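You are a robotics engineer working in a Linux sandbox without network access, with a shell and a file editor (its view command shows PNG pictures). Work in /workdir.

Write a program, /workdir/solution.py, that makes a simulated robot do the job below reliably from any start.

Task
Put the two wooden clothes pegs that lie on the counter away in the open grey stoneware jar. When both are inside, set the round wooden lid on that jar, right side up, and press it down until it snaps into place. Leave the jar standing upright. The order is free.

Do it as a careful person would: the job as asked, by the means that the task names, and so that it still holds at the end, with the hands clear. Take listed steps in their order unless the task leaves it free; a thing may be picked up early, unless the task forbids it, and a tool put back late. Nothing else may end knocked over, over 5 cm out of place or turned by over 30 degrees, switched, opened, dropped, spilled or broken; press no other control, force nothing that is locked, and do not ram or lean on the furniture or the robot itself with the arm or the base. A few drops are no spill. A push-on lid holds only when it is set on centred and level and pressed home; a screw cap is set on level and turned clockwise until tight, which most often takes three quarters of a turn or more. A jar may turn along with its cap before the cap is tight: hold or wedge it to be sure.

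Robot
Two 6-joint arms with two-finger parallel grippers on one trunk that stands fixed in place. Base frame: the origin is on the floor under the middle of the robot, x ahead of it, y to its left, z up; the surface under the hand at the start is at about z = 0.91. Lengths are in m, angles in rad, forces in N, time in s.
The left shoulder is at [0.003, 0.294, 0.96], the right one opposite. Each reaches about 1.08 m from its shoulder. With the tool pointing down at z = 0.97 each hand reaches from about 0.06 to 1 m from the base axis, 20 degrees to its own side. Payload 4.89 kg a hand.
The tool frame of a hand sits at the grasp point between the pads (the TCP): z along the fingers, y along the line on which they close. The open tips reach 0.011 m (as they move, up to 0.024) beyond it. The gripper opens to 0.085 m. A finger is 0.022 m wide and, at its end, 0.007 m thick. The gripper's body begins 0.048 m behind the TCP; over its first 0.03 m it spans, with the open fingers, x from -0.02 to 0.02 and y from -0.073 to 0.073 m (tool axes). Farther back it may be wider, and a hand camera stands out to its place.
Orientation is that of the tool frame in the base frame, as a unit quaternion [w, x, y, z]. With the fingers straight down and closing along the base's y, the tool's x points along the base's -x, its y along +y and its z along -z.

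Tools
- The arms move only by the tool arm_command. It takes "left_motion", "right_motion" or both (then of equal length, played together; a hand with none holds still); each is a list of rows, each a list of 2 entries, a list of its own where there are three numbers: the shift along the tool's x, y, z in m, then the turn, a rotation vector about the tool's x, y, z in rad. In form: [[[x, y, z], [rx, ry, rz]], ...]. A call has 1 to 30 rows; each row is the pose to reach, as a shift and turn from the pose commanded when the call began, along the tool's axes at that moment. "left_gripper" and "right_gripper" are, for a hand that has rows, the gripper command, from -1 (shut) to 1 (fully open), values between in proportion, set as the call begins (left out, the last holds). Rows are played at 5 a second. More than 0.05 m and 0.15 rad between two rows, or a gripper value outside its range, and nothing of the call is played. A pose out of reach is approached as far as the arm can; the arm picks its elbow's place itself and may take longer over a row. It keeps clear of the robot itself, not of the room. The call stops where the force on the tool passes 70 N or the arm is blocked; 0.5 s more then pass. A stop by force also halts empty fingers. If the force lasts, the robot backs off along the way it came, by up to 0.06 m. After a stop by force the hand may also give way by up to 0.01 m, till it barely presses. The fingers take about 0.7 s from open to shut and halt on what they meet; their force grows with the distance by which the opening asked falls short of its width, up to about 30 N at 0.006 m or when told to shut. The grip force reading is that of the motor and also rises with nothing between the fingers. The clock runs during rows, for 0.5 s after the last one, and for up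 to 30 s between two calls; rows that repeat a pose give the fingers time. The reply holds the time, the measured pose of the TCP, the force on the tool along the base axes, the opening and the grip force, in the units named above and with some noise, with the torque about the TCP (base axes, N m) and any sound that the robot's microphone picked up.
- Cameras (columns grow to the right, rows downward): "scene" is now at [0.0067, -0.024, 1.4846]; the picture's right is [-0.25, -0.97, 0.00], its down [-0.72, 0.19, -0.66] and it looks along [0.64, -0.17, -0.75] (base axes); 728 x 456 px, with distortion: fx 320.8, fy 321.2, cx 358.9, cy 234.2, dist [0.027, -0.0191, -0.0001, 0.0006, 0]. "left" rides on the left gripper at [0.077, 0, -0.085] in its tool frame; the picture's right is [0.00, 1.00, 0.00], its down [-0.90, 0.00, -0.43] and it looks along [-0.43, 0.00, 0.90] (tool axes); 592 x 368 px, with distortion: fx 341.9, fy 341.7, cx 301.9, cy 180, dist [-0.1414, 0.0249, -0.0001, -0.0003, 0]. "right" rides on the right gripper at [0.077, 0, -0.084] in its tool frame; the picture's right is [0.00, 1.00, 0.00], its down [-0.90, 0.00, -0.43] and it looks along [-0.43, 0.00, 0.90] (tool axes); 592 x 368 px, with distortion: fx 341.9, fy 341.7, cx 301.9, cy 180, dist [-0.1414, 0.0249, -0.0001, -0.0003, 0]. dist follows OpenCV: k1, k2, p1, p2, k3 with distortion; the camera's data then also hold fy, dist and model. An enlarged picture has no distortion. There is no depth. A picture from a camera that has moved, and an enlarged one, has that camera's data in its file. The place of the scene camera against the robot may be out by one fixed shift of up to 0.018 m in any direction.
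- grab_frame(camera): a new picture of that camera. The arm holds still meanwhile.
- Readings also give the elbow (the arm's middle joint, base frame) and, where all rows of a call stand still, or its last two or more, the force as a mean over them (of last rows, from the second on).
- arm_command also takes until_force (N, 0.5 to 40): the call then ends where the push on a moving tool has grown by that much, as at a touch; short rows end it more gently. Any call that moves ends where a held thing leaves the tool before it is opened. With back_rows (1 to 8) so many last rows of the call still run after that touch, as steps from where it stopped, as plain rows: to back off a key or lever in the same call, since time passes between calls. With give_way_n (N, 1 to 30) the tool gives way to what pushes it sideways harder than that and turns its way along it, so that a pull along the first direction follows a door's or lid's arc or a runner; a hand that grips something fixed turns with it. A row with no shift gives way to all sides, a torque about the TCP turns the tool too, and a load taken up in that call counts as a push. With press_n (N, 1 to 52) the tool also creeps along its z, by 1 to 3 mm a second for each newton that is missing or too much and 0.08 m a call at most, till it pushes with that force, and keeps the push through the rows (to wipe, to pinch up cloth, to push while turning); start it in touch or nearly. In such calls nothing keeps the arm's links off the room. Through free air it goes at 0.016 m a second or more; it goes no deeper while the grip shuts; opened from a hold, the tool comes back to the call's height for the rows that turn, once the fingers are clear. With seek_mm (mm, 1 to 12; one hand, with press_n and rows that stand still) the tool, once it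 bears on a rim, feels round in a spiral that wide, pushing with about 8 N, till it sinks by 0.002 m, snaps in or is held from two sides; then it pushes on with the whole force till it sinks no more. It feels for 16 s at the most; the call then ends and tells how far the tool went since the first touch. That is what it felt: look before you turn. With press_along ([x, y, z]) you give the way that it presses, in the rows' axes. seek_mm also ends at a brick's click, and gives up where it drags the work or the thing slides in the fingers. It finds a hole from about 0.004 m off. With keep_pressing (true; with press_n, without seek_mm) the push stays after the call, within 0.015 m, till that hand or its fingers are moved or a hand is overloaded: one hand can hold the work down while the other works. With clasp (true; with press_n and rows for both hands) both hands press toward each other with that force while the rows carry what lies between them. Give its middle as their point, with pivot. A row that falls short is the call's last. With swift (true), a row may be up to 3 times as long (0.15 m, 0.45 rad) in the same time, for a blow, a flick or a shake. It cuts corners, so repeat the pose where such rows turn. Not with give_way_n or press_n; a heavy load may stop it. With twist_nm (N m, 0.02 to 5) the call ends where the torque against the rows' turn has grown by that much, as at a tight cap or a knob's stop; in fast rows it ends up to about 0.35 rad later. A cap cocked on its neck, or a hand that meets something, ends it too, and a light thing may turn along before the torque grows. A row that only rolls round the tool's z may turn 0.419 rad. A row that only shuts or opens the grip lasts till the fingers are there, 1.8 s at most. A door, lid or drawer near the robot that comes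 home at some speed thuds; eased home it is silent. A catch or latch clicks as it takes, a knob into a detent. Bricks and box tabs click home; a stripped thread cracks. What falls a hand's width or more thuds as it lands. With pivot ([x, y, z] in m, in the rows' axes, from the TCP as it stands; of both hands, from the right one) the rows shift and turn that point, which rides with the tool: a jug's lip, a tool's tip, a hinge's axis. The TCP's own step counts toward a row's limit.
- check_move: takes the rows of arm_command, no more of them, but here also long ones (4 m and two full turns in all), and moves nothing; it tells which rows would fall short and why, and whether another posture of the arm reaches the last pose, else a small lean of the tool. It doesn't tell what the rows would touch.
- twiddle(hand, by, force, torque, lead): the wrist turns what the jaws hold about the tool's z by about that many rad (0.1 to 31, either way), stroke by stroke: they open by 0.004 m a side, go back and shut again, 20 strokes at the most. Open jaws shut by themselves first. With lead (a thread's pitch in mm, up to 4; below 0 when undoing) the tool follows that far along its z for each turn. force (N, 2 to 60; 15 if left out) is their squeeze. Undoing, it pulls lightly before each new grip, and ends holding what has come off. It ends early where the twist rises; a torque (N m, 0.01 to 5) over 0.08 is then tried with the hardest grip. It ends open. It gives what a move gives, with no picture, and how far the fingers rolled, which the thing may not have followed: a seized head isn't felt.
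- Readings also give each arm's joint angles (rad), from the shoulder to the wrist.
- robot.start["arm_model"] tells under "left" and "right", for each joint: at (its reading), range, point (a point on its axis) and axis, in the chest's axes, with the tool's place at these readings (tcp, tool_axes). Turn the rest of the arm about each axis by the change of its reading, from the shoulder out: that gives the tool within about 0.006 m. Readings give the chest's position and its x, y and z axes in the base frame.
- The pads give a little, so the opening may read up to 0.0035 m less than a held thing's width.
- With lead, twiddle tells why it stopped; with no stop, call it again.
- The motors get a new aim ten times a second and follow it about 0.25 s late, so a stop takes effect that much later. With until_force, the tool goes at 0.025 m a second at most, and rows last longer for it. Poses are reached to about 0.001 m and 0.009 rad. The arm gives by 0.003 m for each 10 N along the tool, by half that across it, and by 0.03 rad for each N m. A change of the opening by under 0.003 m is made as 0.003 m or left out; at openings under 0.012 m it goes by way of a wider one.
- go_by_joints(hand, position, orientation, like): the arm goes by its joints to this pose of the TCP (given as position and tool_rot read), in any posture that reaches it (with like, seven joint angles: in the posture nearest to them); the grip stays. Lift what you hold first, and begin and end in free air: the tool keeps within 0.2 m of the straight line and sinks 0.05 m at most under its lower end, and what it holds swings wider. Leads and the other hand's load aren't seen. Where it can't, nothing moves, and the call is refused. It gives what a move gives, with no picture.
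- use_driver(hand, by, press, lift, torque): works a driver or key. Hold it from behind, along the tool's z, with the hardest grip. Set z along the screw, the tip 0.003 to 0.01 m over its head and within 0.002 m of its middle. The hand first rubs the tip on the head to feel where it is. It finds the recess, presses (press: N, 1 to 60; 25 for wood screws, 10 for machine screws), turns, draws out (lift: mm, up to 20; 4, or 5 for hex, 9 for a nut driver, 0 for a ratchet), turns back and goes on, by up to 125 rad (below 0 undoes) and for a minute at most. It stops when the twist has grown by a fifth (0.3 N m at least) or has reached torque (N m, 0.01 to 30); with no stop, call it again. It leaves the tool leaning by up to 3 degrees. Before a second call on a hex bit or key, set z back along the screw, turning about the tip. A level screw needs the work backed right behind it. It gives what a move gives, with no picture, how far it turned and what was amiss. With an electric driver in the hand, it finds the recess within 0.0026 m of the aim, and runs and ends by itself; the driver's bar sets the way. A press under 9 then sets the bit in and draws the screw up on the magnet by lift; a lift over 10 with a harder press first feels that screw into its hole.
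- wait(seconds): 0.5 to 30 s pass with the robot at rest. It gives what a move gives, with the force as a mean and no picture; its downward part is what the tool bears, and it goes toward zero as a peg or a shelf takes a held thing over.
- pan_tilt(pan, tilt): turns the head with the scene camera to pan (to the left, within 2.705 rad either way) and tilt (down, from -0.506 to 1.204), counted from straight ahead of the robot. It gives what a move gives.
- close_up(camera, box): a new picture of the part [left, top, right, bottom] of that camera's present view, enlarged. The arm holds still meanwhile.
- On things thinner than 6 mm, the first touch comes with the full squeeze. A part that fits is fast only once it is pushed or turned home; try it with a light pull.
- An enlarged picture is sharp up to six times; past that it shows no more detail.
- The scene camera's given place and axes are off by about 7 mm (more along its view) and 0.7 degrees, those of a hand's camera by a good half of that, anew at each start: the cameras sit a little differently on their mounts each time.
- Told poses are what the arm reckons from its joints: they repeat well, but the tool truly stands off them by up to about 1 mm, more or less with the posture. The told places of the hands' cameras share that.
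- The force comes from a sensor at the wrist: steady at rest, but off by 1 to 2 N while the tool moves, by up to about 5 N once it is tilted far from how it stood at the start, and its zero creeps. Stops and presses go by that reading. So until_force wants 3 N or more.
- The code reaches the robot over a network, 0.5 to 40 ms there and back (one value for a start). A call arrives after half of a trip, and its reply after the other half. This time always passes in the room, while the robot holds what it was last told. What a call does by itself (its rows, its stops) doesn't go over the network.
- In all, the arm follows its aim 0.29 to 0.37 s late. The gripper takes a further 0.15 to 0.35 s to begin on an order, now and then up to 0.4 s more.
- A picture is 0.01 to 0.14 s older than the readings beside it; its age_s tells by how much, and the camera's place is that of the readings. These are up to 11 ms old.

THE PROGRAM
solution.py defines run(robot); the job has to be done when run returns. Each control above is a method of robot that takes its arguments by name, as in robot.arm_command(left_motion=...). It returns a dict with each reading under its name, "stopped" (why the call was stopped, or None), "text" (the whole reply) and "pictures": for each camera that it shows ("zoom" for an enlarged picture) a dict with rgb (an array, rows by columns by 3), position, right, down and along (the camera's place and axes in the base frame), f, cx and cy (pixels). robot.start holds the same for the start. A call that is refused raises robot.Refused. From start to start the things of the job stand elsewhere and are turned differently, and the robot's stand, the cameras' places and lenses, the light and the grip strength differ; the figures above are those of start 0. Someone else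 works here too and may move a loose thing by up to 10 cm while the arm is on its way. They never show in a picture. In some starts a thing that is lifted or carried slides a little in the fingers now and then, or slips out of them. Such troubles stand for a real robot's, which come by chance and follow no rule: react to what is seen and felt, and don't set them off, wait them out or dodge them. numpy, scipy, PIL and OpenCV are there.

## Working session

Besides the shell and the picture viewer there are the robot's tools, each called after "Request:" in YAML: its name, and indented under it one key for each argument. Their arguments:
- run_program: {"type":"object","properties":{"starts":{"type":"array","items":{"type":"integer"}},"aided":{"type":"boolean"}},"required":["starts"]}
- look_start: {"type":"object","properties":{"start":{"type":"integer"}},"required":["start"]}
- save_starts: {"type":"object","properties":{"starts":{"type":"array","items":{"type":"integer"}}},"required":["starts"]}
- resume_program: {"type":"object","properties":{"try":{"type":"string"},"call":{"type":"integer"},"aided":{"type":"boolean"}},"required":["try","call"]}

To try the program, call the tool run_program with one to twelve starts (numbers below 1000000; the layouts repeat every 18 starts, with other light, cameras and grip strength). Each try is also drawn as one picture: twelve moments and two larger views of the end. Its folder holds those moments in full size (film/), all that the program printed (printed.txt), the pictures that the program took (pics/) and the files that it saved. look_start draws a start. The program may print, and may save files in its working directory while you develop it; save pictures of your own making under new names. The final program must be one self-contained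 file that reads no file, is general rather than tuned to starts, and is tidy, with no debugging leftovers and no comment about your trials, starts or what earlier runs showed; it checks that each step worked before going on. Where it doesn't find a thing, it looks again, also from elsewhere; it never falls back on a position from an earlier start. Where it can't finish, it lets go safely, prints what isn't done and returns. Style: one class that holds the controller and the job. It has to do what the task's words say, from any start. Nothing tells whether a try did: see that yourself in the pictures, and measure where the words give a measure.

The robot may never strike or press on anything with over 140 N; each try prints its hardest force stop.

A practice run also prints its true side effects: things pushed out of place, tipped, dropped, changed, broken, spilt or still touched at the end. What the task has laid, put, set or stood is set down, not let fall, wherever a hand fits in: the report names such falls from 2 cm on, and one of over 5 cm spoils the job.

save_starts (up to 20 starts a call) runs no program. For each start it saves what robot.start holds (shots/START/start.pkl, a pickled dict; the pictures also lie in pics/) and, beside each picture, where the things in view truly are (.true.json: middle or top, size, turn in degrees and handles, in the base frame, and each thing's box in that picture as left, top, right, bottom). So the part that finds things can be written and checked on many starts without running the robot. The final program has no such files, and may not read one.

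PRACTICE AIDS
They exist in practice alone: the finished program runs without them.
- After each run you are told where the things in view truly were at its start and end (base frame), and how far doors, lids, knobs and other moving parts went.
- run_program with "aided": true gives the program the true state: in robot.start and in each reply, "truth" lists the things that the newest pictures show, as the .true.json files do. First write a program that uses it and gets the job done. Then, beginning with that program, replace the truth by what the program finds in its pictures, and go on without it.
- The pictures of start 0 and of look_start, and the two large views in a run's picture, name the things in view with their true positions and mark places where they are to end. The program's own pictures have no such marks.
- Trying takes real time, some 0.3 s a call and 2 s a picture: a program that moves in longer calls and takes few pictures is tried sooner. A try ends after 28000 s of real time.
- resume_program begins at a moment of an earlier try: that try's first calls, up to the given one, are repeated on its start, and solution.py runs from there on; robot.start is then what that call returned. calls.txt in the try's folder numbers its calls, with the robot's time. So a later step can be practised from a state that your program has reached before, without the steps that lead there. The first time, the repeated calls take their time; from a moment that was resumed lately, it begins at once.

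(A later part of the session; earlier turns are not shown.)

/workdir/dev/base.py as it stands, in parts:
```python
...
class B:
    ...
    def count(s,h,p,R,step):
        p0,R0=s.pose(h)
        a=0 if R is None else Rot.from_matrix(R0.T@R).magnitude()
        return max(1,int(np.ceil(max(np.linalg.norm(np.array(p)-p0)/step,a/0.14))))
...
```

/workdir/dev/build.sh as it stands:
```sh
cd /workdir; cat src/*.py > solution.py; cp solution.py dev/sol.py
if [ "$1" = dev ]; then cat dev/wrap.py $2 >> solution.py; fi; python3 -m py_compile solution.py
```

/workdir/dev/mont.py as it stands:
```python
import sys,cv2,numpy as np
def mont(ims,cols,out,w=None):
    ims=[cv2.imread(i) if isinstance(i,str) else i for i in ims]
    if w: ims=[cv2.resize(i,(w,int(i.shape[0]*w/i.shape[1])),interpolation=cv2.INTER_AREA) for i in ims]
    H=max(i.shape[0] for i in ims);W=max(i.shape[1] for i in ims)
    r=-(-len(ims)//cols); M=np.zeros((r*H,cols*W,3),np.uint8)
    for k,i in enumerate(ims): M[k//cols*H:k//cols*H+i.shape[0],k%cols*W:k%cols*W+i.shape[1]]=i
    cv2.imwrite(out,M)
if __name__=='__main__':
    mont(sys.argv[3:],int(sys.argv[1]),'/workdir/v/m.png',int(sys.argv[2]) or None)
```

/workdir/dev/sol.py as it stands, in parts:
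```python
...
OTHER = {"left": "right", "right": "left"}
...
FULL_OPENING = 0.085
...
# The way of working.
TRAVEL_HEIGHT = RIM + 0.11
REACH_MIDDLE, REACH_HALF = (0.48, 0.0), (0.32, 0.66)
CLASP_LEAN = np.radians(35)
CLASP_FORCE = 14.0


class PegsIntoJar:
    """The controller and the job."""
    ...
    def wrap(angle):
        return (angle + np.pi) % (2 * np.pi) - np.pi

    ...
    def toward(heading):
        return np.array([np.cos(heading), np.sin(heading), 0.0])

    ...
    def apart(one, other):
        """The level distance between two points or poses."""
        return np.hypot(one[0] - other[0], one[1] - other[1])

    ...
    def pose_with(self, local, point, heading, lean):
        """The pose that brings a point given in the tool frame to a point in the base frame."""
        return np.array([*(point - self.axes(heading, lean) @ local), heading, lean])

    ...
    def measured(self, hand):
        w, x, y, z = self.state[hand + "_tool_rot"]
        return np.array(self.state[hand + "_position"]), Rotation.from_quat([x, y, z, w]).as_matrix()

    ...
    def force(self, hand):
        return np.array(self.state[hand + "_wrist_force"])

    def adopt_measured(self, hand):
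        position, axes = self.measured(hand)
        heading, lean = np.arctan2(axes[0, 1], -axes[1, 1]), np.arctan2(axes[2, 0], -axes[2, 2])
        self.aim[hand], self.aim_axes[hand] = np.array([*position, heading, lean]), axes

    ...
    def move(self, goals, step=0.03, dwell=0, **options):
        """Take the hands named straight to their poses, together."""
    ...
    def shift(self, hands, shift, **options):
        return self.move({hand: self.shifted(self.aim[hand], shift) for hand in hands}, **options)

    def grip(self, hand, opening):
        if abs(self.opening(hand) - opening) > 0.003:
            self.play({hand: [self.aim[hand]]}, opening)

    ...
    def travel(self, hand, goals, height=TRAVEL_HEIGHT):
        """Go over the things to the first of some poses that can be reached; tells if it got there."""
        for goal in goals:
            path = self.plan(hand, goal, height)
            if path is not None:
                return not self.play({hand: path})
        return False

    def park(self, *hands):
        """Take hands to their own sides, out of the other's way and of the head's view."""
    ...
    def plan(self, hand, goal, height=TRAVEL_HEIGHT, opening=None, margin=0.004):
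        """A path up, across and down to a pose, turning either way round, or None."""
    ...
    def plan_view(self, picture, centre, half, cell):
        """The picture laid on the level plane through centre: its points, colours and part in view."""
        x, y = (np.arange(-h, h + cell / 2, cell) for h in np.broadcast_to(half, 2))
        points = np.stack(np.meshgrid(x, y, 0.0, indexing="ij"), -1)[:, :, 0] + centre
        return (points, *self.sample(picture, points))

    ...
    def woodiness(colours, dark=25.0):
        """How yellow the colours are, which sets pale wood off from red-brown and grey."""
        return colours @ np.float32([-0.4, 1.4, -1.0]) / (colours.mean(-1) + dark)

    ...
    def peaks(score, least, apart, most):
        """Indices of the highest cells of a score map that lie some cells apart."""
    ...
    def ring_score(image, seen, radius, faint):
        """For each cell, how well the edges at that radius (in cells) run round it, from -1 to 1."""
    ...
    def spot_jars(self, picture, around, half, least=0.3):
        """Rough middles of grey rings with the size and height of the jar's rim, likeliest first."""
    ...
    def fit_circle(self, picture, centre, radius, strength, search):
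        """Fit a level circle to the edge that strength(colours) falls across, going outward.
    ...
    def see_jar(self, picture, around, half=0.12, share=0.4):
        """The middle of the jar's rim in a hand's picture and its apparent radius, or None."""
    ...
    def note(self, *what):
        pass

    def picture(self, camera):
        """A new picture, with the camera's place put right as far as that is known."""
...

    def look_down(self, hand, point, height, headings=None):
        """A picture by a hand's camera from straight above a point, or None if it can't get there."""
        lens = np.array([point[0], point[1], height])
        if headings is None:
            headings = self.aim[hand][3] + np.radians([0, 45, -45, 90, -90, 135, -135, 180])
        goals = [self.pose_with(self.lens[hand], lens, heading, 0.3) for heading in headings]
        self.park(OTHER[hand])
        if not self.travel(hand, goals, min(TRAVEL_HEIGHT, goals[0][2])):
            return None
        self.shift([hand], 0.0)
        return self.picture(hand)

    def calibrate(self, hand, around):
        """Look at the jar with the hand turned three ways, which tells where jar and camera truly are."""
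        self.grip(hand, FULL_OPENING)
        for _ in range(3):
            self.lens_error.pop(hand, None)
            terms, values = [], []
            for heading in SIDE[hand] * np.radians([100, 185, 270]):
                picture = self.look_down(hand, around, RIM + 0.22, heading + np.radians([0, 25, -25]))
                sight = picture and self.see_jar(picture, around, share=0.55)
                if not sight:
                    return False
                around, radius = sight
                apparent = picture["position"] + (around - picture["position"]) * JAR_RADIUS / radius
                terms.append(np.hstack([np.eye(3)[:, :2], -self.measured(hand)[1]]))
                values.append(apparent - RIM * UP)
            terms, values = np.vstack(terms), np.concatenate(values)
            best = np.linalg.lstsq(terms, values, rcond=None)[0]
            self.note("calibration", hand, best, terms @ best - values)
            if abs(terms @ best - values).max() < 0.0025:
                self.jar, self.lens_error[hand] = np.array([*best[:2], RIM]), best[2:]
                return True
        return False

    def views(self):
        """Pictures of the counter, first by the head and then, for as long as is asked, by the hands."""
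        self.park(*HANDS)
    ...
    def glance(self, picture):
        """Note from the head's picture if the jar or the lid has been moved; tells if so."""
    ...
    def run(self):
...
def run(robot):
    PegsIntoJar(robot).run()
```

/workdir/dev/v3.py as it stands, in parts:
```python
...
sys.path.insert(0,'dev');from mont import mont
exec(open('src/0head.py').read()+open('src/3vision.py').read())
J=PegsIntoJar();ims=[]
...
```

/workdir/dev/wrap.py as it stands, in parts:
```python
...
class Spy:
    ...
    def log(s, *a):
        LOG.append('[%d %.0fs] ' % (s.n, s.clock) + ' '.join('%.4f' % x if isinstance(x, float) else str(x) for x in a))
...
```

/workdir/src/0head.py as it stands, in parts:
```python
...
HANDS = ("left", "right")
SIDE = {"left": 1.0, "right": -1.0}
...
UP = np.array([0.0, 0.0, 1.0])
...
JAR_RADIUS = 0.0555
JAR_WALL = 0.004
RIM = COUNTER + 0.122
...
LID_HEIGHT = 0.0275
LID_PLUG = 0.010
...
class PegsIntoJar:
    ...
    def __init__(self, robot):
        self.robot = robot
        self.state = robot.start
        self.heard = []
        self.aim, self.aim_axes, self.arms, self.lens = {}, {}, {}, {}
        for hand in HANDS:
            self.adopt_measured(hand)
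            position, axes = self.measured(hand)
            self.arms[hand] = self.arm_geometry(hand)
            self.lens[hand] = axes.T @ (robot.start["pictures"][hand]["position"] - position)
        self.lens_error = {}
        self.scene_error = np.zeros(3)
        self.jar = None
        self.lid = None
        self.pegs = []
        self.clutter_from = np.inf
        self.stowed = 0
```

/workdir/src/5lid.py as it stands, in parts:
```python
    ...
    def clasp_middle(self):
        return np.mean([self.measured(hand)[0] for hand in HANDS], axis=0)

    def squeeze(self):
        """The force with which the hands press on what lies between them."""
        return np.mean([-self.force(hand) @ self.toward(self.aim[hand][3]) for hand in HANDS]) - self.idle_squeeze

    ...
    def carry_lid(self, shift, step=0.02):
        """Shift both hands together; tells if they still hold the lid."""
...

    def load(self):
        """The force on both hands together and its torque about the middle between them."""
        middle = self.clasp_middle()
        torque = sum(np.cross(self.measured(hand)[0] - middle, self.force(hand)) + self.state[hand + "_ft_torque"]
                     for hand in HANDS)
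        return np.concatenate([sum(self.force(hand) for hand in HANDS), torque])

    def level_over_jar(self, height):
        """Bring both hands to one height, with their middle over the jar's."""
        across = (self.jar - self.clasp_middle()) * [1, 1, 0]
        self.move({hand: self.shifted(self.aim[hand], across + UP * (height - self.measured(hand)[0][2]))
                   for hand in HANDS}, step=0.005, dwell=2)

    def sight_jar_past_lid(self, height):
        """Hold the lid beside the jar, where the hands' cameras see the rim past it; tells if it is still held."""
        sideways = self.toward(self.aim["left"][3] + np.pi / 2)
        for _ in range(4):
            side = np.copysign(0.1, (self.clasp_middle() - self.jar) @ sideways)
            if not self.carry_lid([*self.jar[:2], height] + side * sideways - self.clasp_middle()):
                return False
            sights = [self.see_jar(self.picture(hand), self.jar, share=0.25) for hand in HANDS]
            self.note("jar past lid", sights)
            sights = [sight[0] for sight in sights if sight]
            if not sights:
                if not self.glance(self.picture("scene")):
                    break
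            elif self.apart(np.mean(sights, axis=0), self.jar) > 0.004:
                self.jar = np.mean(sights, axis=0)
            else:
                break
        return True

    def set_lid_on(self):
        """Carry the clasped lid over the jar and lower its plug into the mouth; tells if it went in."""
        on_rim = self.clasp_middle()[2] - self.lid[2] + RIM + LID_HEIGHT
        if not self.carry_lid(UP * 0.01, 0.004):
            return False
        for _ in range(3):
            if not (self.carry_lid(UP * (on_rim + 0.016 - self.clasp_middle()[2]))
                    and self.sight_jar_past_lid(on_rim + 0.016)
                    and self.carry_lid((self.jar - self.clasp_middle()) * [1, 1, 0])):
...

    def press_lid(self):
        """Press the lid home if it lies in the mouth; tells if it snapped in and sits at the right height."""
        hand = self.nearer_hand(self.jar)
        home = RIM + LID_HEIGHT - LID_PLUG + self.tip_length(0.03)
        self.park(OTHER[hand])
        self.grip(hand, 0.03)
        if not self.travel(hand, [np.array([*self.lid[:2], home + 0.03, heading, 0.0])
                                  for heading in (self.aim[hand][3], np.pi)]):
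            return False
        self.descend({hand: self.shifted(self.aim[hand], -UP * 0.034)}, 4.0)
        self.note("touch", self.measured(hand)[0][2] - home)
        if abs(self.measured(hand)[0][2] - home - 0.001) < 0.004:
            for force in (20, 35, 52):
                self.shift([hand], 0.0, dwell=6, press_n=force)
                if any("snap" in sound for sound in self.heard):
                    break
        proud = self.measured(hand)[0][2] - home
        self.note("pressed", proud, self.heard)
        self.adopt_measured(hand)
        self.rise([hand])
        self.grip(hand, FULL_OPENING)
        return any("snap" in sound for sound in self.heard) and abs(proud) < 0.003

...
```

```bash
cd /workdir
python3 - <<'E'
s=open('src/5lid.py').read()
a=s.index("    def load(self):"); b=s.index("    def press_lid(self):")
new='''    def load(self):
        """The upward force on both hands together."""
        return sum(self.force(hand)[2] for hand in HANDS)

    def lower_lid(self, most, free):
        """Lower the lid until something bears it. Gives how far it sank, or None if nothing does."""
        start = self.clasp_middle()[2]
        while start - self.clasp_middle()[2] < most and self.squeeze() > 3.0:
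            if self.shift(HANDS, -UP * 0.0015, dwell=2):
                break
            borne = self.load() - free
            if borne > 3.5:
                self.shift(HANDS, UP * 0.00025 * borne, dwell=2)
                return start - self.clasp_middle()[2]
        return None

    def swing_lid(self, tilt, shift):
        """Tilt the lid about the edge of its plug under the right hand, that side down, and shift it."""
        way = self.toward(self.aim["left"][3])
        turn = Rotation.from_rotvec(np.cross(UP, way) * tilt)
        edge = np.array([*self.clasp_middle()[:2], RIM]) + way * (JAR_RADIUS - JAR_WALL)
        return self.move({hand: [*(edge + turn.apply(pose[:3] - edge) + shift), pose[3], pose[4] - SIDE[hand] * tilt]
                          for hand, pose in self.aim.items()}, step=0.002, dwell=2)

    def ease_plug_in(self):
        """Dip one edge of the close-fitting plug into the mouth, slide it up to the wall and level the lid.

        Tells if the plug is in; either way the lid ends level.
        """
        way, tilt = self.toward(self.aim["left"][3]), np.radians(7)
        self.swing_lid(tilt, -way * 0.008 - UP * 0.008)
        free = self.load()
        dipped = self.lower_lid(0.02, free)
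        self.note("dipped", dipped, self.squeeze())
        if dipped is not None:
            self.swing_lid(0.0, way * 0.012 + UP * 0.001)
        remaining = 3
        while dipped is not None and remaining and self.load() - free < 6.0:
            self.swing_lid(-tilt / 3, 0.0)
            remaining -= 1
        self.note("levelled", remaining, self.load() - free, self.squeeze())
        if remaining:
            self.swing_lid(-tilt * remaining / 3, UP * 0.01)
            return False
        sank = self.lower_lid(0.01, free)
        self.note("sank", sank, self.squeeze())
        return sank is not None and sank > 0.0015

    def sight_jar_past_lid(self, height):
        """Hold the lid beside the jar, where the hands' cameras see the rim past it; tells if it is still held."""
        sideways = self.toward(self.aim["left"][3] + np.pi / 2)
        for _ in range(4):
            side = np.copysign(0.1, (self.clasp_middle() - self.jar) @ sideways)
            if not self.carry_lid([*self.jar[:2], height] + side * sideways - self.clasp_middle()):
                return False
            sights = [self.see_jar(self.picture(hand), self.jar, share=0.25) for hand in HANDS]
            sights = [sight[0] for sight in sights if sight]
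            if not sights:
                if not self.glance(self.picture("scene")):
                    break
            elif self.apart(np.mean(sights, axis=0), self.jar) > 0.005:
                self.jar = np.mean(sights, axis=0)
            else:
                break
        return True

    def set_lid_on(self):
        """Carry the clasped lid over the jar and lower its plug into the mouth; tells if it went in."""
        clear = self.clasp_middle()[2] - self.lid[2] + RIM + LID_HEIGHT + 0.016
        if not self.carry_lid(UP * 0.01, 0.004):
            return False
        for _ in range(4):
            if not (self.carry_lid(UP * (clear - self.clasp_middle()[2])) and self.sight_jar_past_lid(clear)
                    and self.carry_lid((self.jar - self.clasp_middle()) * [1, 1, 0])):
                return False
            if self.ease_plug_in():
                self.jar = np.array([*self.clasp_middle()[:2], RIM])
                self.lid = self.jar + UP * (LID_HEIGHT - LID_PLUG)
                return True
        return False

'''
s=s[:a]+new+s[b:]
open('src/5lid.py','w').write(s)
h=open('src/0head.py').read()
h=h.replace("        self.stowed = 0\n","        self.stowed = 0\n        self.wood_in_jar = 0.0\n        self.idle_squeeze = 0.0\n")
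open('src/0head.py','w').write(h)
E
sh dev/build.sh dev
```

```text
(no output)
```

Request:
run_program:
  starts: [1,2,3,4]
  aided: true

```text
start 1: the program ran to its end; ended at 60 s after 64 calls; force stops 0; side effects: none; picture: runs/015_start1/film.png
truly, at the start (base frame, m): clothes peg middle [0.501, 0.055, 0.915], turned 9.0 degrees; clothes peg middle [0.45, -0.24, 0.915], turned 31.0 degrees; stoneware jar middle [0.63, 0.074, 0.971], turned -102.0 degrees; lid middle [0.51, 0.25, 0.924], turned -90.0 degrees; clothes peg leg middle [0.45, -0.231, 0.915], turned to -0.0 degrees (shut 0.0, open 16.0); clothes peg leg middle [0.504, 0.063, 0.915], turned to -0.0 degrees (shut 0.0, open 16.0); rag middle [0.718, 0.332, 0.915], its own corners [[0.575, 0.409, 0.911], [0.674, 0.195, 0.911], [0.825, 0.239, 0.924], [0.636, 0.381, 0.914]], 61% lying open; radish seed pouch middle [0.82, 0.214, 0.973]; radish seed dish middle [0.73, -0.24, 0.933], turned -90.0 degrees
truly, at the end (base frame, m): clothes peg middle [0.501, 0.055, 0.915], turned 9.0 degrees; clothes peg middle [0.45, -0.24, 0.915], turned 31.0 degrees; stoneware jar middle [0.63, 0.074, 0.971], turned -102.0 degrees; lid middle [0.51, 0.25, 0.924], turned -90.0 degrees; clothes peg leg middle [0.45, -0.231, 0.915], turned to -0.0 degrees (shut 0.0, open 16.0); kitchen scale tare button middle [0.618, -0.471, 0.929], slid to -0.0 (shut 0.0, open 0.002)
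truly, parts that move: clothes peg leg turns from 0 (shut) to 16 (open) degrees: -0 at the start, -0 to -0 on the way, -0 at the end; clothes peg leg turns from 0 (shut) to 16 (open) degrees: -0 at the start, -0 to -0 on the way, -0 at the end; clothes peg leg turns from 0 (shut) to 16 (open) degrees: -0 at the start, -0 to -0 on the way, -0 at the end; kitchen scale tare button slides from 0 (shut) to 2 (open) mm: -0 at the start, -0 to -0 on the way, -0 at the end; seed cupboard drawer slides from 0 (shut) to 475 (open) mm: 0 at the start, 0 to 0 on the way, 0 at the end; dial turns from 0 (shut) to 355 (open) degrees: 0 at the start, 0 to 0 on the way, 0 at the end
Not done: the open jar isn't to be seen standing on the counter. 0 of 2 pegs are in the jar; its lid isn't pressed home.

start 2: the program ran to its end; ended at 292 s after 240 calls; force stops 0; side effects: none; picture: runs/015_start2/film.png
truly, at the start (base frame, m): clothes peg middle [0.338, -0.27, 0.915], turned -112.0 degrees; clothes peg middle [0.302, -0.118, 0.915], turned -60.0 degrees; stoneware jar middle [0.594, 0.02, 0.971], turned 91.0 degrees; lid middle [0.46, 0.15, 0.924], turned -90.0 degrees; clothes peg leg middle [0.311, -0.118, 0.915], turned to -0.0 degrees (shut 0.0, open 16.0); clothes peg leg middle [0.343, -0.277, 0.915], turned to -0.0 degrees (shut 0.0, open 16.0)
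truly, at the end (base frame, m): stoneware jar middle [0.59, 0.01, 0.971], turned 93.0 degrees; radish seed dish middle [0.68, -0.34, 0.933], turned -90.0 degrees; lid middle [0.59, 0.01, 1.036], turned -89.0 degrees; kitchen scale tare button middle [0.568, -0.571, 0.929], slid to -0.0 (shut 0.0, open 0.002)
truly, parts that move: clothes peg leg turns from 0 (shut) to 16 (open) degrees: -0 at the start, -0 to -0 on the way, -0 at the end; clothes peg leg turns from 0 (shut) to 16 (open) degrees: -0 at the start, -0 to -0 on the way, -0 at the end; clothes peg leg turns from 0 (shut) to 16 (open) degrees: -0 at the start, -0 to -0 on the way, -0 at the end; windmill rotor turns from -1e+06 (shut) to 1e+06 (open) degrees: -0 at the start, -0 to -0 on the way, -0 at the end; seed cupboard drawer slides from 0 (shut) to 475 (open) mm: 0 at the start, 0 to 0 on the way, 0 at the end; clothes peg leg turns from 0 (shut) to 16 (open) degrees: -0 at the start, -0 to -0 on the way, -0 at the end; clothes peg leg turns from 0 (shut) to 16 (open) degrees: -0 at the start, -0 to -0 on the way, -0 at the end; clothes peg leg turns from 0 (shut) to 16 (open) degrees: -0 at the start, -0 to -0 on the way, -0 at the end
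Done: both pegs are in the jar and its lid has snapped into place.

start 3: the program ran to its end; ended at 222 s after 176 calls; force stops 0; side effects: none; picture: runs/015_start3/film.png
truly, at the start (base frame, m): clothes peg middle [0.298, -0.362, 0.915], turned -47.0 degrees; clothes peg middle [0.289, -0.225, 0.915], turned 56.0 degrees; stoneware jar middle [0.558, -0.006, 0.971], turned 100.0 degrees; lid middle [0.46, 0.15, 0.924], turned -90.0 degrees; clothes peg leg middle [0.307, -0.36, 0.915], turned to -0.0 degrees (shut 0.0, open 16.0); radish seed dish middle [0.68, -0.34, 0.933], turned -90.0 degrees; rag middle [0.668, 0.232, 0.915], its own corners [[0.525, 0.309, 0.911], [0.624, 0.095, 0.911], [0.775, 0.139, 0.924], [0.586, 0.281, 0.914]], 61% lying open; clothes peg leg middle [0.285, -0.217, 0.915], turned to -0.0 degrees (shut 0.0, open 16.0); radish seed pouch middle [0.77, 0.114, 0.973]; kitchen scale middle [0.65, -0.51, 0.919], turned -86.0 degrees; kitchen scale tare button middle [0.568, -0.571, 0.929], slid to -0.0 (shut 0.0, open 0.002); mesh lid middle [0.7, -0.1, 0.919], turned -90.0 degrees
truly, at the end (base frame, m): stoneware jar middle [0.556, -0.01, 0.971], turned 99.0 degrees; lid middle [0.556, -0.01, 1.036], turned -87.0 degrees; radish seed dish middle [0.68, -0.34, 0.933], turned -90.0 degrees; kitchen scale tare button middle [0.568, -0.571, 0.929], slid to -0.0 (shut 0.0, open 0.002)
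truly, parts that move: clothes peg leg turns from 0 (shut) to 16 (open) degrees: -0 at the start, -0 to -0 on the way, -0 at the end; clothes peg leg turns from 0 (shut) to 16 (open) degrees: -0 at the start, -0 to -0 on the way, -0 at the end; kitchen scale tare button slides from 0 (shut) to 2 (open) mm: -0 at the start, -0 to -0 on the way, -0 at the end; clothes peg leg turns from 0 (shut) to 16 (open) degrees: -0 at the start, -0 to -0 on the way, -0 at the end; seed cupboard drawer slides from 0 (shut) to 475 (open) mm: 0 at the start, 0 to 0 on the way, 0 at the end; clothes peg leg turns from 0 (shut) to 16 (open) degrees: -0 at the start, -0 to -0 on the way, -0 at the end; clothes peg leg turns from 0 (shut) to 16 (open) degrees: -0 at the start, -0 to -0 on the way, -0 at the end; clothes peg leg turns from 0 (shut) to 16 (open) degrees: -0 at the start, -0 to -0 on the way, -0 at the end
Done: both pegs are in the jar and its lid has snapped into place.

start 4: the program ran to its end; ended at 246 s after 202 calls; force stops 0; side effects: none; picture: runs/015_start4/film.png
truly, at the start (base frame, m): clothes peg middle [0.456, -0.43, 0.915], turned -102.0 degrees; clothes peg middle [0.308, -0.231, 0.915], turned -74.0 degrees; stoneware jar middle [0.621, -0.069, 0.971], turned 151.0 degrees; lid middle [0.51, 0.15, 0.924], turned -90.0 degrees; clothes peg leg middle [0.317, -0.233, 0.915], turned to -0.0 degrees (shut 0.0, open 16.0)
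truly, at the end (base frame, m): stoneware jar middle [0.622, -0.075, 0.971], turned 150.0 degrees; lid middle [0.622, -0.075, 1.036], turned -89.0 degrees
truly, parts that move: clothes peg leg turns from 0 (shut) to 16 (open) degrees: -0 at the start, -0 to -0 on the way, -0 at the end; clothes peg leg turns from 0 (shut) to 16 (open) degrees: -0 at the start, -0 to -0 on the way, -0 at the end; clothes peg leg turns from 0 (shut) to 16 (open) degrees: -0 at the start, -0 to -0 on the way, -0 at the end; seed cupboard drawer slides from 0 (shut) to 475 (open) mm: 0 at the start, 0 to 0 on the way, 0 at the end; kitchen scale tare button slides from 0 (shut) to 2 (open) mm: -0 at the start, -0 to -0 on the way, -0 at the end; clothes peg leg turns from 0 (shut) to 16 (open) degrees: -0 at the start, -0 to -0 on the way, -0 at the end; clothes peg leg turns from 0 (shut) to 16 (open) degrees: -0 at the start, -0 to -0 on the way, -0 at the end; clothes peg leg turns from 0 (shut) to 16 (open) degrees: -0 at the start, -0 to -0 on the way, -0 at the end
Done: both pegs are in the jar and its lid has snapped into place.
```

```bash
cd /workdir; ls runs | tail -4; nproc
```

```text
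015_start1
015_start2
015_start3
015_start4
2
```

```bash
cd /workdir && cut -c1-150 runs/015_start1/log.txt | head -30; for s in 2 3 4; do echo == $s; grep -E "calibration|dipped|levelled|sank|touch|pressed|wood in|  ! |False|None$" runs/015_start$s/log.txt | grep -v -E "glance|choose" | cut -c1-130; done; ls runs/015_start1/pics | head -40
```

```text
[10 9s] see_jar -> None
[20 19s] see_jar -> None
[34 33s] see_jar -> None
[38 36s] see_jar -> None
[46 44s] see_jar -> None
[50 46s] see_jar -> None
[64 60s] cpu 3.0209
== 2
[19 22s]   # calibration right [ 0.5938  0.0201 -0.0054 -0.0003 -0.0003] [ 0.     -0.     -0.0001 -0.      0.      0.     -0.     
[55 68s]   # wood in jar True 0.9050
[122 145s]   # wood in jar True 1.9262
[136 161s]   # calibration left [ 0.5943  0.0202 -0.0008 -0.0025 -0.0049] [ 0.     -0.0001  0.0004 -0.0001  0.0001 -0.0004  0.0001
[182 216s]   # dipped 0.0164 13.2194
[186 224s]   # levelled 0 -0.4000 14.1172
[189 228s]   # sank 0.0013 12.7414
[210 250s]   # dipped 0.0114 12.5502
[214 257s]   # levelled 0 1.5000 12.0839
[220 265s]   # sank 0.0055 10.6965
[235 284s]    ! stopped in row 4 (right hand): the force on the tool changed by as much as  snap 0.0853 0.0300
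[235 284s]   # touch 0.0016
[236 286s]   # pressed 0.0011 ['snap']
== 3
[18 17s]   # calibration right [ 0.5582 -0.006   0.0018 -0.001  -0.003 ] [ 0.0001  0.0001  0.     -0.0002 -0.     -0.0001  0.0001 
[39 45s] carry_low right -> False
[53 64s]   # wood in jar True 1.0150
[89 111s]   # wood in jar True 1.5875
[103 126s]   # calibration left [ 0.5588 -0.0053  0.0029  0.     -0.0112] [-0.     -0.0001  0.0003 -0.      0.0001 -0.0001  0.0001
[148 181s]   # dipped 0.0155 13.1067
[152 189s]   # levelled 0 1.1000 14.0313
[156 194s]   # sank 0.0023 12.2854
[171 212s]    ! stopped in row 4 (right hand): the force on the tool changed by as much as   0.0853 0.0305
[171 212s]   # touch 0.0019
[172 216s]    !  snap 0.0853 0.0253
[172 216s]   # pressed 0.0012 ['snap']
== 4
[18 17s]   # calibration right [ 0.6217 -0.0685  0.0012  0.0045  0.0023] [ 0.0001  0.0001  0.0001 -0.0002  0.0001 -0.0002  0.0001 
[54 61s]   # wood in jar True 1.0050
[82 98s]    ! stopped in row 13 (right hand): the force on the tool changed by as much as  0.0852 0.0109
[91 107s]   # wood in jar True 1.9812
[129 156s]   # calibration left [ 0.6219 -0.0695  0.0051  0.0027 -0.0063] [ 0.     -0.0001  0.0002 -0.0002  0.      0.      0.0002
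[175 210s]   # dipped 0.0145 13.2000
[179 217s]   # levelled 0 0.2000 13.6000
[182 221s]   # sank 0.0022 12.2000
[197 238s]    ! stopped in row 4 (right hand): the force on the tool changed by as much as  snap 0.0852 0.0304
[197 238s]   # touch 0.0015
[198 240s]   # pressed 0.0009 ['snap']
000_left.json
000_left.png
000_right.json
000_right.png
000_scene.json
000_scene.png
006_scene.json
006_scene.png
010_right.json
010_right.png
015_scene.json
015_scene.png
017_scene.json
017_scene.png
021_right.json
021_right.png
028_right.json
028_right.png
033_right.json
033_right.png
037_right.json
037_right.png
042_right.json
042_right.png
046_right.json
046_right.png
051_right.json
051_right.png
055_right.json
055_right.png
062_left.json
062_left.png
069_left.json
069_left.png
```

```bash
cd /workdir && python3 dev/mont.py 2 700 runs/015_start1/pics/006_scene.png runs/015_start1/pics/010_right.png
```

```text
(no output)
```

View /workdir/v/m.png

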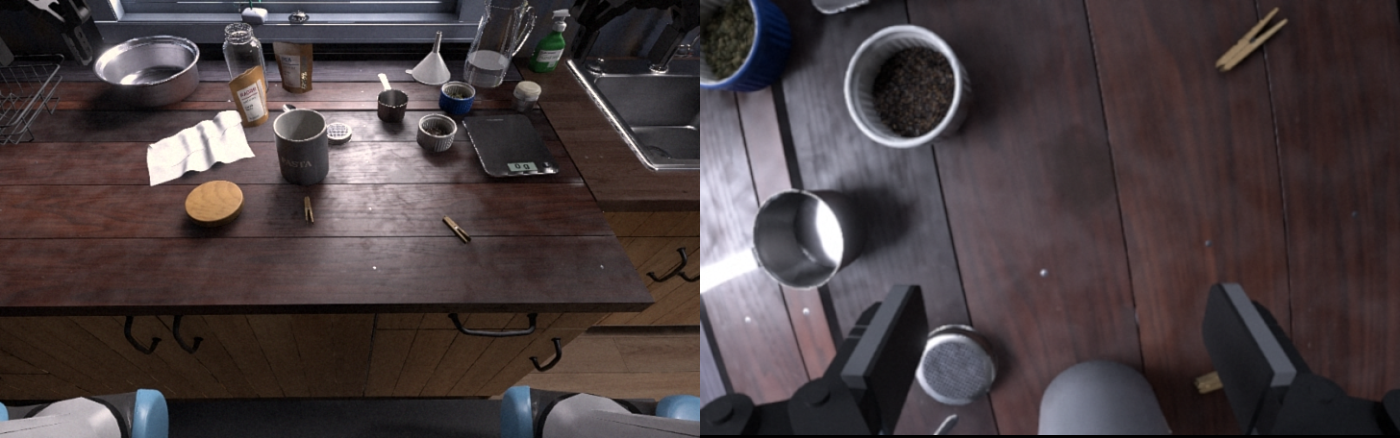

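```bash
cd /workdir && cat dev/v2.py; cat > dev/off.py <<'E'
import sys, glob, pickle, json, re, numpy as np, cv2
sys.path.insert(0, '/workdir/dev')
from sol import *
np.set_printoptions(precision=4, suppress=True, linewidth=200, legacy='1.25')
def job():
    j = PegsIntoJar.__new__(PegsIntoJar); j.pegs = []; j.jar = j.lid = None; j.note = lambda *a: None; return j
def load(f):
    d = pickle.load(open(f, 'rb')); d['pic']['rgb'] = cv2.imdecode(d['png'], 1)[..., ::-1].copy(); return d
def true(d, name): return [t for t in d['truth'] if t['name'] == name and 'centre' in t]
def pics(pattern='*', cam='*'): return sorted(glob.glob('/workdir/runs/%s/p[0-9]*_%s.pkl' % (pattern, cam)))
def show(ims, cols=4, w=350, out='/workdir/v/m.png'):
    ims = [cv2.resize(np.uint8(np.clip(i if i.ndim == 3 else np.dstack([i] * 3), 0, 255)), (w, int(w * ims[0].shape[0] / ims[0].shape[1]))) for i in ims]
    while len(ims) % cols: ims.append(ims[0] * 0)
    cv2.imwrite(out, np.vstack([np.hstack(ims[i:i + cols]) for i in range(0, len(ims), cols)])[..., ::-1])
E
python3 - <<'E'
import sys; sys.path.insert(0,'dev')
from off import *
j=job(); d=load('runs/015_start1/p006_scene.pkl'); p=d['pic']
print(j.spot_jars(p,REACH_MIDDLE,REACH_HALF))
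pts,col,seen=j.plan_view(p,[*REACH_MIDDLE,RIM],np.add(REACH_HALF,.07),0.002)
w=j.woodiness(col); print(np.median(w))
sc=j.ring_score(np.log(col.mean(-1)+20),seen,(JAR_RADIUS-.002)/.002,.03)
print([(pts[a],sc[a]) for a in j.peaks(sc,.3,25,3)])
show([col,(w-np.median(w))*500+100,sc*300],1,700)
E
```

```text
import pickle,json,time,sys
exec(open('src/0head.py').read()+open('src/3vision.py').read())
J=PegsIntoJar()
for i in range(38):
    p=pickle.load(open(f'shots/{i}/start.pkl','rb'))['pictures']['scene']
    T=json.load(open(f'shots/{i}/pics/000_scene.true.json'))['things']
    def err(n,q): return min(np.linalg.norm(np.array(t['centre'][:2])-q[:2]) for t in T if t['name']==n and 'centre' in t)*1000
    A,H=[0.5,-0.05],[0.3,0.6];t=time.time()
    print(i,'J',' '.join('%.2f/%d'%(s,err('stoneware jar',q)) for q,s in J.spot_jars(p,A,H,0.1)[:2]),'L',' '.join('%.2f/%d'%(s,err('lid',q)) for q,s in J.spot_lids(p,A,H,0.935,0.01)[:2]),
      'P',' '.join('%.2f/%d'%(s,err('clothes peg',q)) for q,h,s in J.spot_pegs(p,A,H,0.01)[:4]),'%.1fs'%(time.time()-t))
[(array([0.618, 0.096, 1.032]), 0.78248966), (array([ 0.624, -0.168,  1.032]), 0.45978636), (array([ 0.718, -0.154,  1.032]), 0.4313962)]
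-0.05396016
[(array([0.618, 0.096, 1.032]), 0.78248966), (array([ 0.624, -0.168,  1.032]), 0.45978636), (array([ 0.718, -0.154,  1.032]), 0.4313962)]
```

View /workdir/v/m.png

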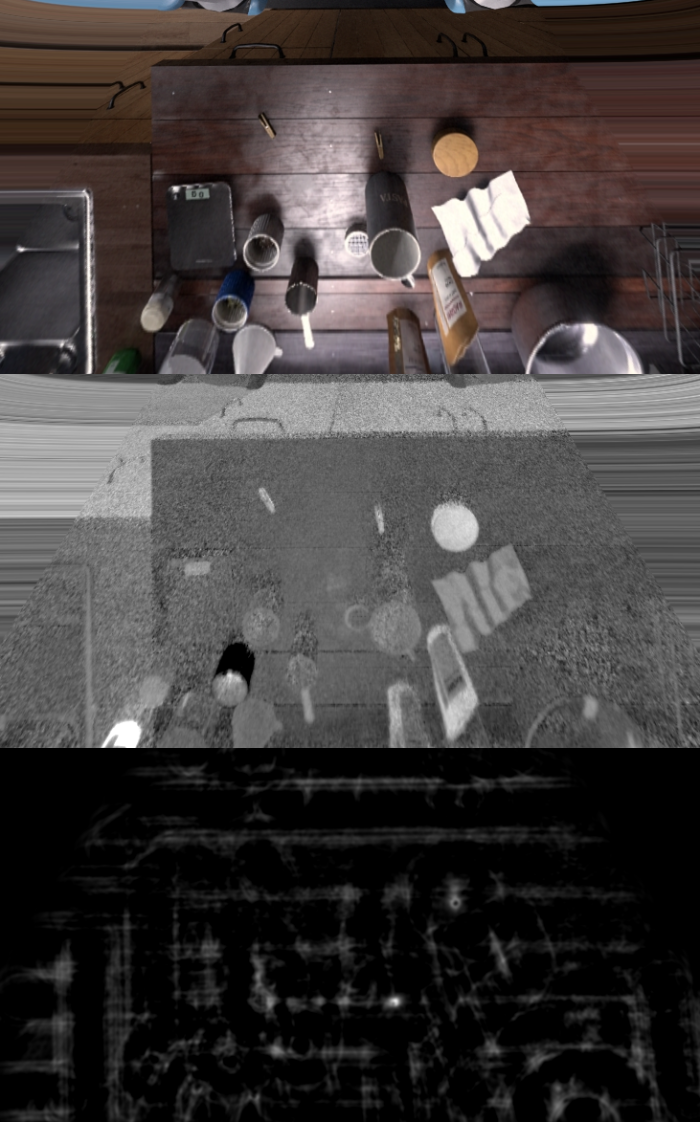

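```bash
cd /workdir && cat >> dev/off.py <<'E'
class Fake:
    class Refused(Exception): pass
    def __init__(s, start): s.start = pickle.load(open('/workdir/shots/%d/start.pkl' % (start % 18), 'rb'))
    def check_move(s, **k): return {'text': 'every row is in reach'}
def job_at(run, call):
    j = PegsIntoJar(Fake(int(run.split('start')[1]))); j.note = lambda *a: None
    j.state = [r for n, r in pickle.load(open('/workdir/runs/%s/calls.pkl' % run, 'rb')) if n <= call][-1]
    for h in HANDS: j.adopt_measured(h)
    return j
E
python3 - <<'E'
import sys; sys.path.insert(0,'dev')
from off import *
j=job_at('015_start1',6)
print(j.aim, j.state['right_joint angles'], j.arms['right']['range'])
for hand in HANDS:
  for P in ([0.618,0.096],[0.63,0.0],[0.63,-0.09],[0.55,0.09],[0.7,0.15],[0.7,-0.15],[0.46,0.0]):
    print(hand,P,''.join('#' if j.plan(hand,j.pose_with(j.lens[hand],np.array([*P,RIM+0.22]),np.radians(h)*SIDE[hand],0.3)) is not None else '.' for h in range(0,360,15)))
E
grep -n "check" runs/015_start1/calls.txt | head -3
```

```text
{'left': array([ 0.42  ,  0.3299,  1.28  , -3.1356, -0.    ]), 'right': array([ 0.4194, -0.3302,  1.2803,  3.1416,  0.    ])} [-0.127, -0.276, 0.0, 1.443, 1.168, 1.567, -0.127] [[-2.9671  2.9671]
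 [-1.6581  1.9548]
 [ 0.      0.    ]
 [ 0.0349  2.8623]
 [-1.1519  4.7648]
 [-2.9671  2.9671]
 [-3.0543  3.0543]]
left [0.618, 0.096] #######################.
left [0.63, 0.0] #######......#########.#
left [0.63, -0.09] #####..........#######.#
left [0.55, 0.09] #######################.
left [0.7, 0.15] #########.....#########.
left [0.7, -0.15] ##...............#####.#
left [0.46, 0.0] ######################.#
right [0.618, 0.096] #####..........#######.#
right [0.63, 0.0] #######......#########.#
right [0.63, -0.09] #######################.
right [0.55, 0.09] #######......#########.#
right [0.7, 0.15] ##...............#####.#
right [0.7, -0.15] #########.....#########.
right [0.46, 0.0] ######################.#
1:1 0.1 s check_move
3:3 1.8 s check_move
7:7 5.2 s check_move
```

```bash
cd /workdir && sed -n '/^\[91 /,/^\[129 /p' runs/015_start4/log.txt | cut -c1-120; python3 - <<'E'
import sys; sys.path.insert(0,'dev')
from off import *
j=job(); ims=[]
for f in pics('01*'):
    d=load(f)
    if 'scene' in f or not ({'calibrate','measure_jar'}&set(d['by'])): continue
    t=true(d,'stoneware jar')
    if not t or j.apart(d['pic']['position'],t[0]['centre'])>0.05: continue
    sp=j.spot_jars(d['pic'],t[0]['centre'],0.12,0.15)
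    c,r,s=j.fit_circle(d['pic'],sp[0][0],JAR_RADIUS,lambda c:np.log(c[...,1]+20),0.006)
    print(f[14:],'%.2f'%sp[0][1],np.round((c-t[0]['centre'])[:2]*1000,1),'%.4f %.2f'%(r,s))
    if s<0.7: ims.append(d['pic']['rgb'])
show(ims[:6],3,470)
E
```

```text
[91 107s] see_jar -> (array([ 0.6214, -0.0684,  1.032 ]), 0.05550422499708084)
[91 107s] count_stowed -> 1.9812
[91 107s] find_jar right -> None jar [ 0.6214 -0.0684  1.032 ] lid [0.509  0.142  0.9375] TRUE peg [0.647, -0.08, 0.919]
[91 107s]   # wood in jar True 1.9812
[97 114s] see_jar -> (array([ 0.6186, -0.0716,  1.032 ]), 0.05368699775296612)
[104 123s] see_jar -> (array([ 0.6185, -0.0715,  1.032 ]), 0.053704403386370406)
[120 142s] see_jar -> (array([ 0.6184, -0.0715,  1.032 ]), 0.053634816132174676)
[125 152s] see_jar -> (array([ 0.6258, -0.0704,  1.032 ]), 0.05367442280039617)
[129 156s] see_jar -> (array([ 0.6245, -0.0668,  1.032 ]), 0.05373699504890747)
011_start0/p010_right.pkl 0.96 [ 1.2 -3.2] 0.0543 0.88
011_start0/p015_right.pkl 0.97 [-3.5  2. ] 0.0542 0.86
011_start0/p019_right.pkl 0.95 [1.6 5.2] 0.0541 0.87
011_start0/p077_right.pkl 0.93 [0.7 0.6] 0.0554 0.83
011_start0/p131_right.pkl 0.92 [1.1 0.9] 0.0554 0.86
011_start0/p137_left.pkl 0.97 [2.9 1.6] 0.0540 0.95
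011_start0/p144_left.pkl 0.97 [3.  1.8] 0.0540 0.92
011_start0/p156_left.pkl 0.96 [3.2 0.8] 0.0540 0.91
011_start0/p161_left.pkl 0.97 [-0.6  1.7] 0.0540 0.91
011_start0/p165_left.pkl 0.97 [-0.9 -0.4] 0.0540 0.94
015_start2/p010_right.pkl 0.93 [ 0.9 -5.2] 0.0559 0.90
015_start2/p015_right.pkl 0.90 [-5.4  0.8] 0.0558 0.84
015_start2/p019_right.pkl 0.90 [0.1 5.4] 0.0558 0.85
015_start2/p055_right.pkl 0.90 [-0.   0.2] 0.0554 0.90
015_start2/p122_right.pkl 0.91 [ 0.1 -0.1] 0.0554 0.86
015_start2/p128_left.pkl 0.92 [2.2 2.8] 0.0543 0.88
015_start2/p132_left.pkl 0.93 [-2.   2.4] 0.0545 0.86
015_start2/p136_left.pkl 0.93 [-2.3 -1.8] 0.0544 0.87
015_start3/p010_right.pkl 0.96 [-0.5  1.1] 0.0546 0.88
015_start3/p014_right.pkl 0.95 [1.3 1. ] 0.0547 0.82
015_start3/p018_right.pkl 0.96 [ 1.1 -0.6] 0.0547 0.92
015_start3/p053_right.pkl 0.93 [0.6 0.3] 0.0556 0.87
015_start3/p089_right.pkl 0.93 [0.4 0.3] 0.0555 0.87
015_start3/p095_left.pkl 0.92 [0.6 1.2] 0.0527 0.84
015_start3/p099_left.pkl 0.93 [0.3 0.6] 0.0528 0.87
015_start3/p103_left.pkl 0.93 [0.8 0.2] 0.0528 0.90
015_start4/p010_right.pkl 0.86 [5.4 1.3] 0.0559 0.90
015_start4/p014_right.pkl 0.86 [ 2.3 -4.3] 0.0560 0.92
015_start4/p018_right.pkl 0.87 [-3.9 -1.2] 0.0559 0.92
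015_start4/p054_right.pkl 0.89 [0.5 0.5] 0.0555 0.91
015_start4/p091_right.pkl 0.89 [0.4 0.6] 0.0555 0.93
015_start4/p097_left.pkl 0.97 [-2.4 -2.6] 0.0537 0.86
015_start4/p104_left.pkl 0.97 [-2.5 -2.5] 0.0537 0.88
015_start4/p120_left.pkl 0.96 [-2.6 -2.5] 0.0536 0.88
015_start4/p125_left.pkl 0.97 [ 4.8 -1.4] 0.0537 0.90
015_start4/p129_left.pkl 0.97 [3.5 2.2] 0.0537 0.87Traceback (most recent call last):
  File "<stdin>", line 13, in <module>
  File "/workdir/dev/off.py", line 14, in show
    cv2.imwrite(out, np.vstack([np.hstack(ims[i:i + cols]) for i in range(0, len(ims), cols)])[..., ::-1])
                     ~~~~~~~~~^^^^^^^^^^^^^^^^^^^^^^^^^^^^^^^^^^^^^^^^^^^^^^^^^^^^^^^^^^^^^^^^
    return _nx.concatenate(arrs, 0, dtype=dtype, casting=casting)
           ~~~~~~~~~~~~~~~^^^^^^^^^^^^^^^^^^^^^^^^^^^^^^^^^^^^^^^
ValueError: need at least one array to concatenate
```

View /workdir/v/m.png

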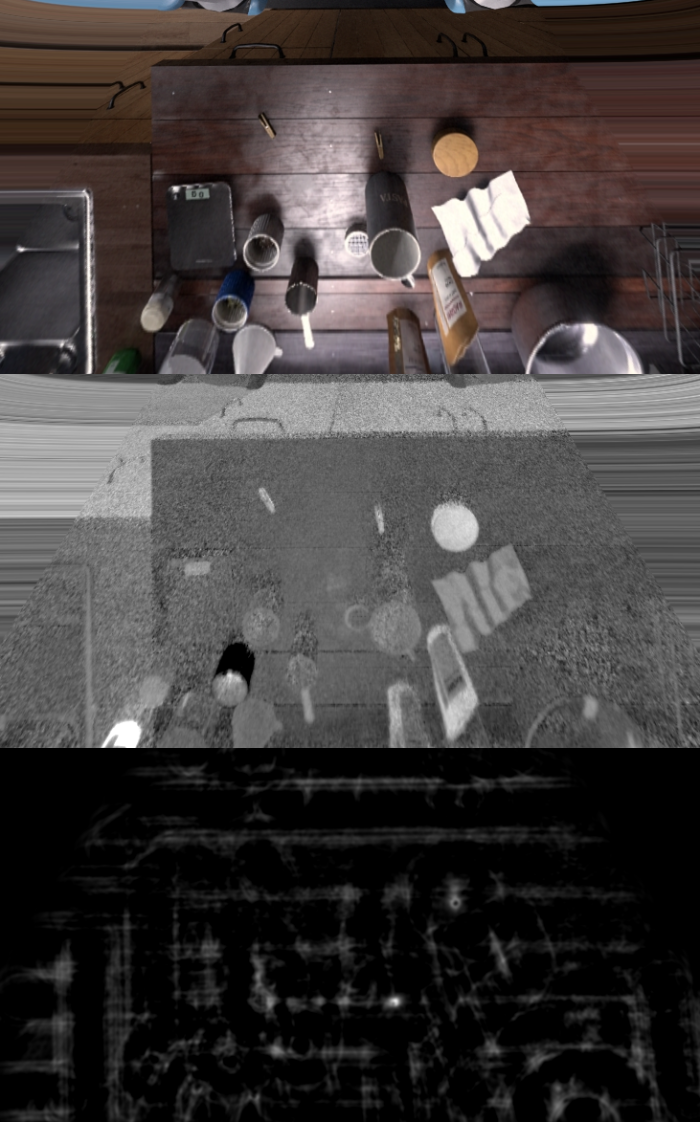

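```bash
cd /workdir && cat > dev/ed.py <<'E'
import glob, re
def _find(name):
    for f in sorted(glob.glob('/workdir/src/*.py')):
        s = open(f).read()
        m = re.search(r'(    @staticmethod\n)?    def %s\(.*?(?=\n    (?:@|def |# ---)|\n\ndef run|\Z)' % name, s, re.S)
        if m: return f, s, m
    raise KeyError(name)
def put(name, text):
    f, s, m = _find(name); tail = s[m.end():]
    text = text.strip('\n') + ('\n' if tail else '\n\n')
    open(f, 'w').write(s[:m.start()] + text + tail)
def drop(name):
    f, s, m = _find(name); open(f, 'w').write(s[:m.start()] + s[m.end() + 1:])
def sub(old, new):
    hits = [f for f in sorted(glob.glob('/workdir/src/*.py')) if old in open(f).read()]
    assert len(hits) == 1 and open(hits[0]).read().count(old) == 1, (old, hits)
    s = open(hits[0]).read(); open(hits[0], 'w').write(s.replace(old, new))
E
cat > dev/sum.sh <<'E'
cd /workdir
for d in runs/$1*; do echo "== $d"; grep -E "calibration|dipped|sank|touch|pressed|wood in|  ! |False|None$|lay_peg|Trace|Error|# [A-Z]" $d/log.txt | grep -v -E "glance -> False|choose|carry_low" | sed -e 's/ jar \[.*TRUE / T: /; s/the force on the tool changed by as much as/touch/; s/stopped in row//; s/  */ /g' | cut -c1-${2:-140}; done
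E
python3 - <<'E'
import sys; sys.path.insert(0,'dev')
from ed import *
put('look_down','''
    def turns(self, hand, headings=HEADINGS):
        """Headings in the order of how little the wrist has to turn for them."""
        return sorted(headings, key=lambda heading: abs(heading - self.aim[hand][3] % (2 * np.pi)))

    def look_down(self, hand, point, height, headings=HEADINGS):
        """A picture by a hand's camera from straight above a point, or None if it can't get there."""
        lens = np.array([point[0], point[1], height])
        goals = [self.pose_with(self.lens[hand], lens, heading, 0.3) for heading in self.turns(hand, headings)]
        self.park(OTHER[hand])
        if not goals or not self.travel(hand, goals, min(TRAVEL_HEIGHT, goals[0][2])):
            return None
        self.shift([hand], 0.0)
        return self.picture(hand)
''')
put('calibrate','''
    def calibrate(self, hand, around):
        """Look at the jar with the hand turned different ways, which tells where jar and camera truly are."""
        self.grip(hand, FULL_OPENING)
        for _ in range(3):
            headings, terms, values = HEADINGS, [], []
            while len(terms) < 3 and (picture := self.look_down(hand, around, RIM + 0.22, headings)):
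                sight = self.see_jar(picture, around, share=0.55)
                if not sight:
                    return False
                around, radius = sight
                apparent = picture["position"] + (around - picture["position"]) * JAR_RADIUS / radius
                terms.append(np.hstack([np.eye(3)[:, :2], -self.measured(hand)[1]]))
                values.append(apparent - RIM * UP)
                headings = [heading for heading in headings if abs(self.wrap(heading - self.aim[hand][3])) > 1.2]
            if len(terms) < 2:
                return False
            terms, values = np.vstack(terms), np.concatenate(values)
            best = np.linalg.lstsq(terms, values, rcond=None)[0]
            self.note("calibration", hand, best, len(values) // 3, abs(terms @ best - values).max())
            if abs(terms @ best - values).max() < 0.0025 and np.linalg.norm(best[2:4]) < 0.018:
                self.jar, self.lens_error[hand] = np.array([*best[:2], RIM]), best[2:]
                return True
        return False
''')
sub("TRAVEL_HEIGHT = RIM + 0.11\n","TRAVEL_HEIGHT = RIM + 0.11\nHEADINGS = tuple(np.radians(range(30, 331, 30)))\n")
sub("(0.48, 0.0), (0.32, 0.66)","(0.47, 0.0), (0.29, 0.66)")
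sub("""        way, tilt = self.toward(self.aim["left"][3]), np.radians(7)
""","""        way, tilt, start = self.toward(self.aim["left"][3]), np.radians(7), self.clasp_middle()[2]
""")
sub("""        self.note("sank", sank, self.squeeze())
        return sank is not None and sank > 0.0015
""","""        self.note("sank", sank, start - self.clasp_middle()[2], self.squeeze())
        return sank is not None and (sank > 0.003 or start - self.clasp_middle()[2] > LID_CLEARANCE + LID_PLUG / 2)
""")
sub("RIM + LID_HEIGHT + 0.016","RIM + LID_HEIGHT + LID_CLEARANCE")
sub("CLASP_FORCE = 14.0\n","CLASP_FORCE = 14.0\nLID_CLEARANCE = 0.016\n")
E
sh dev/build.sh dev
```

```text
(no output)
```

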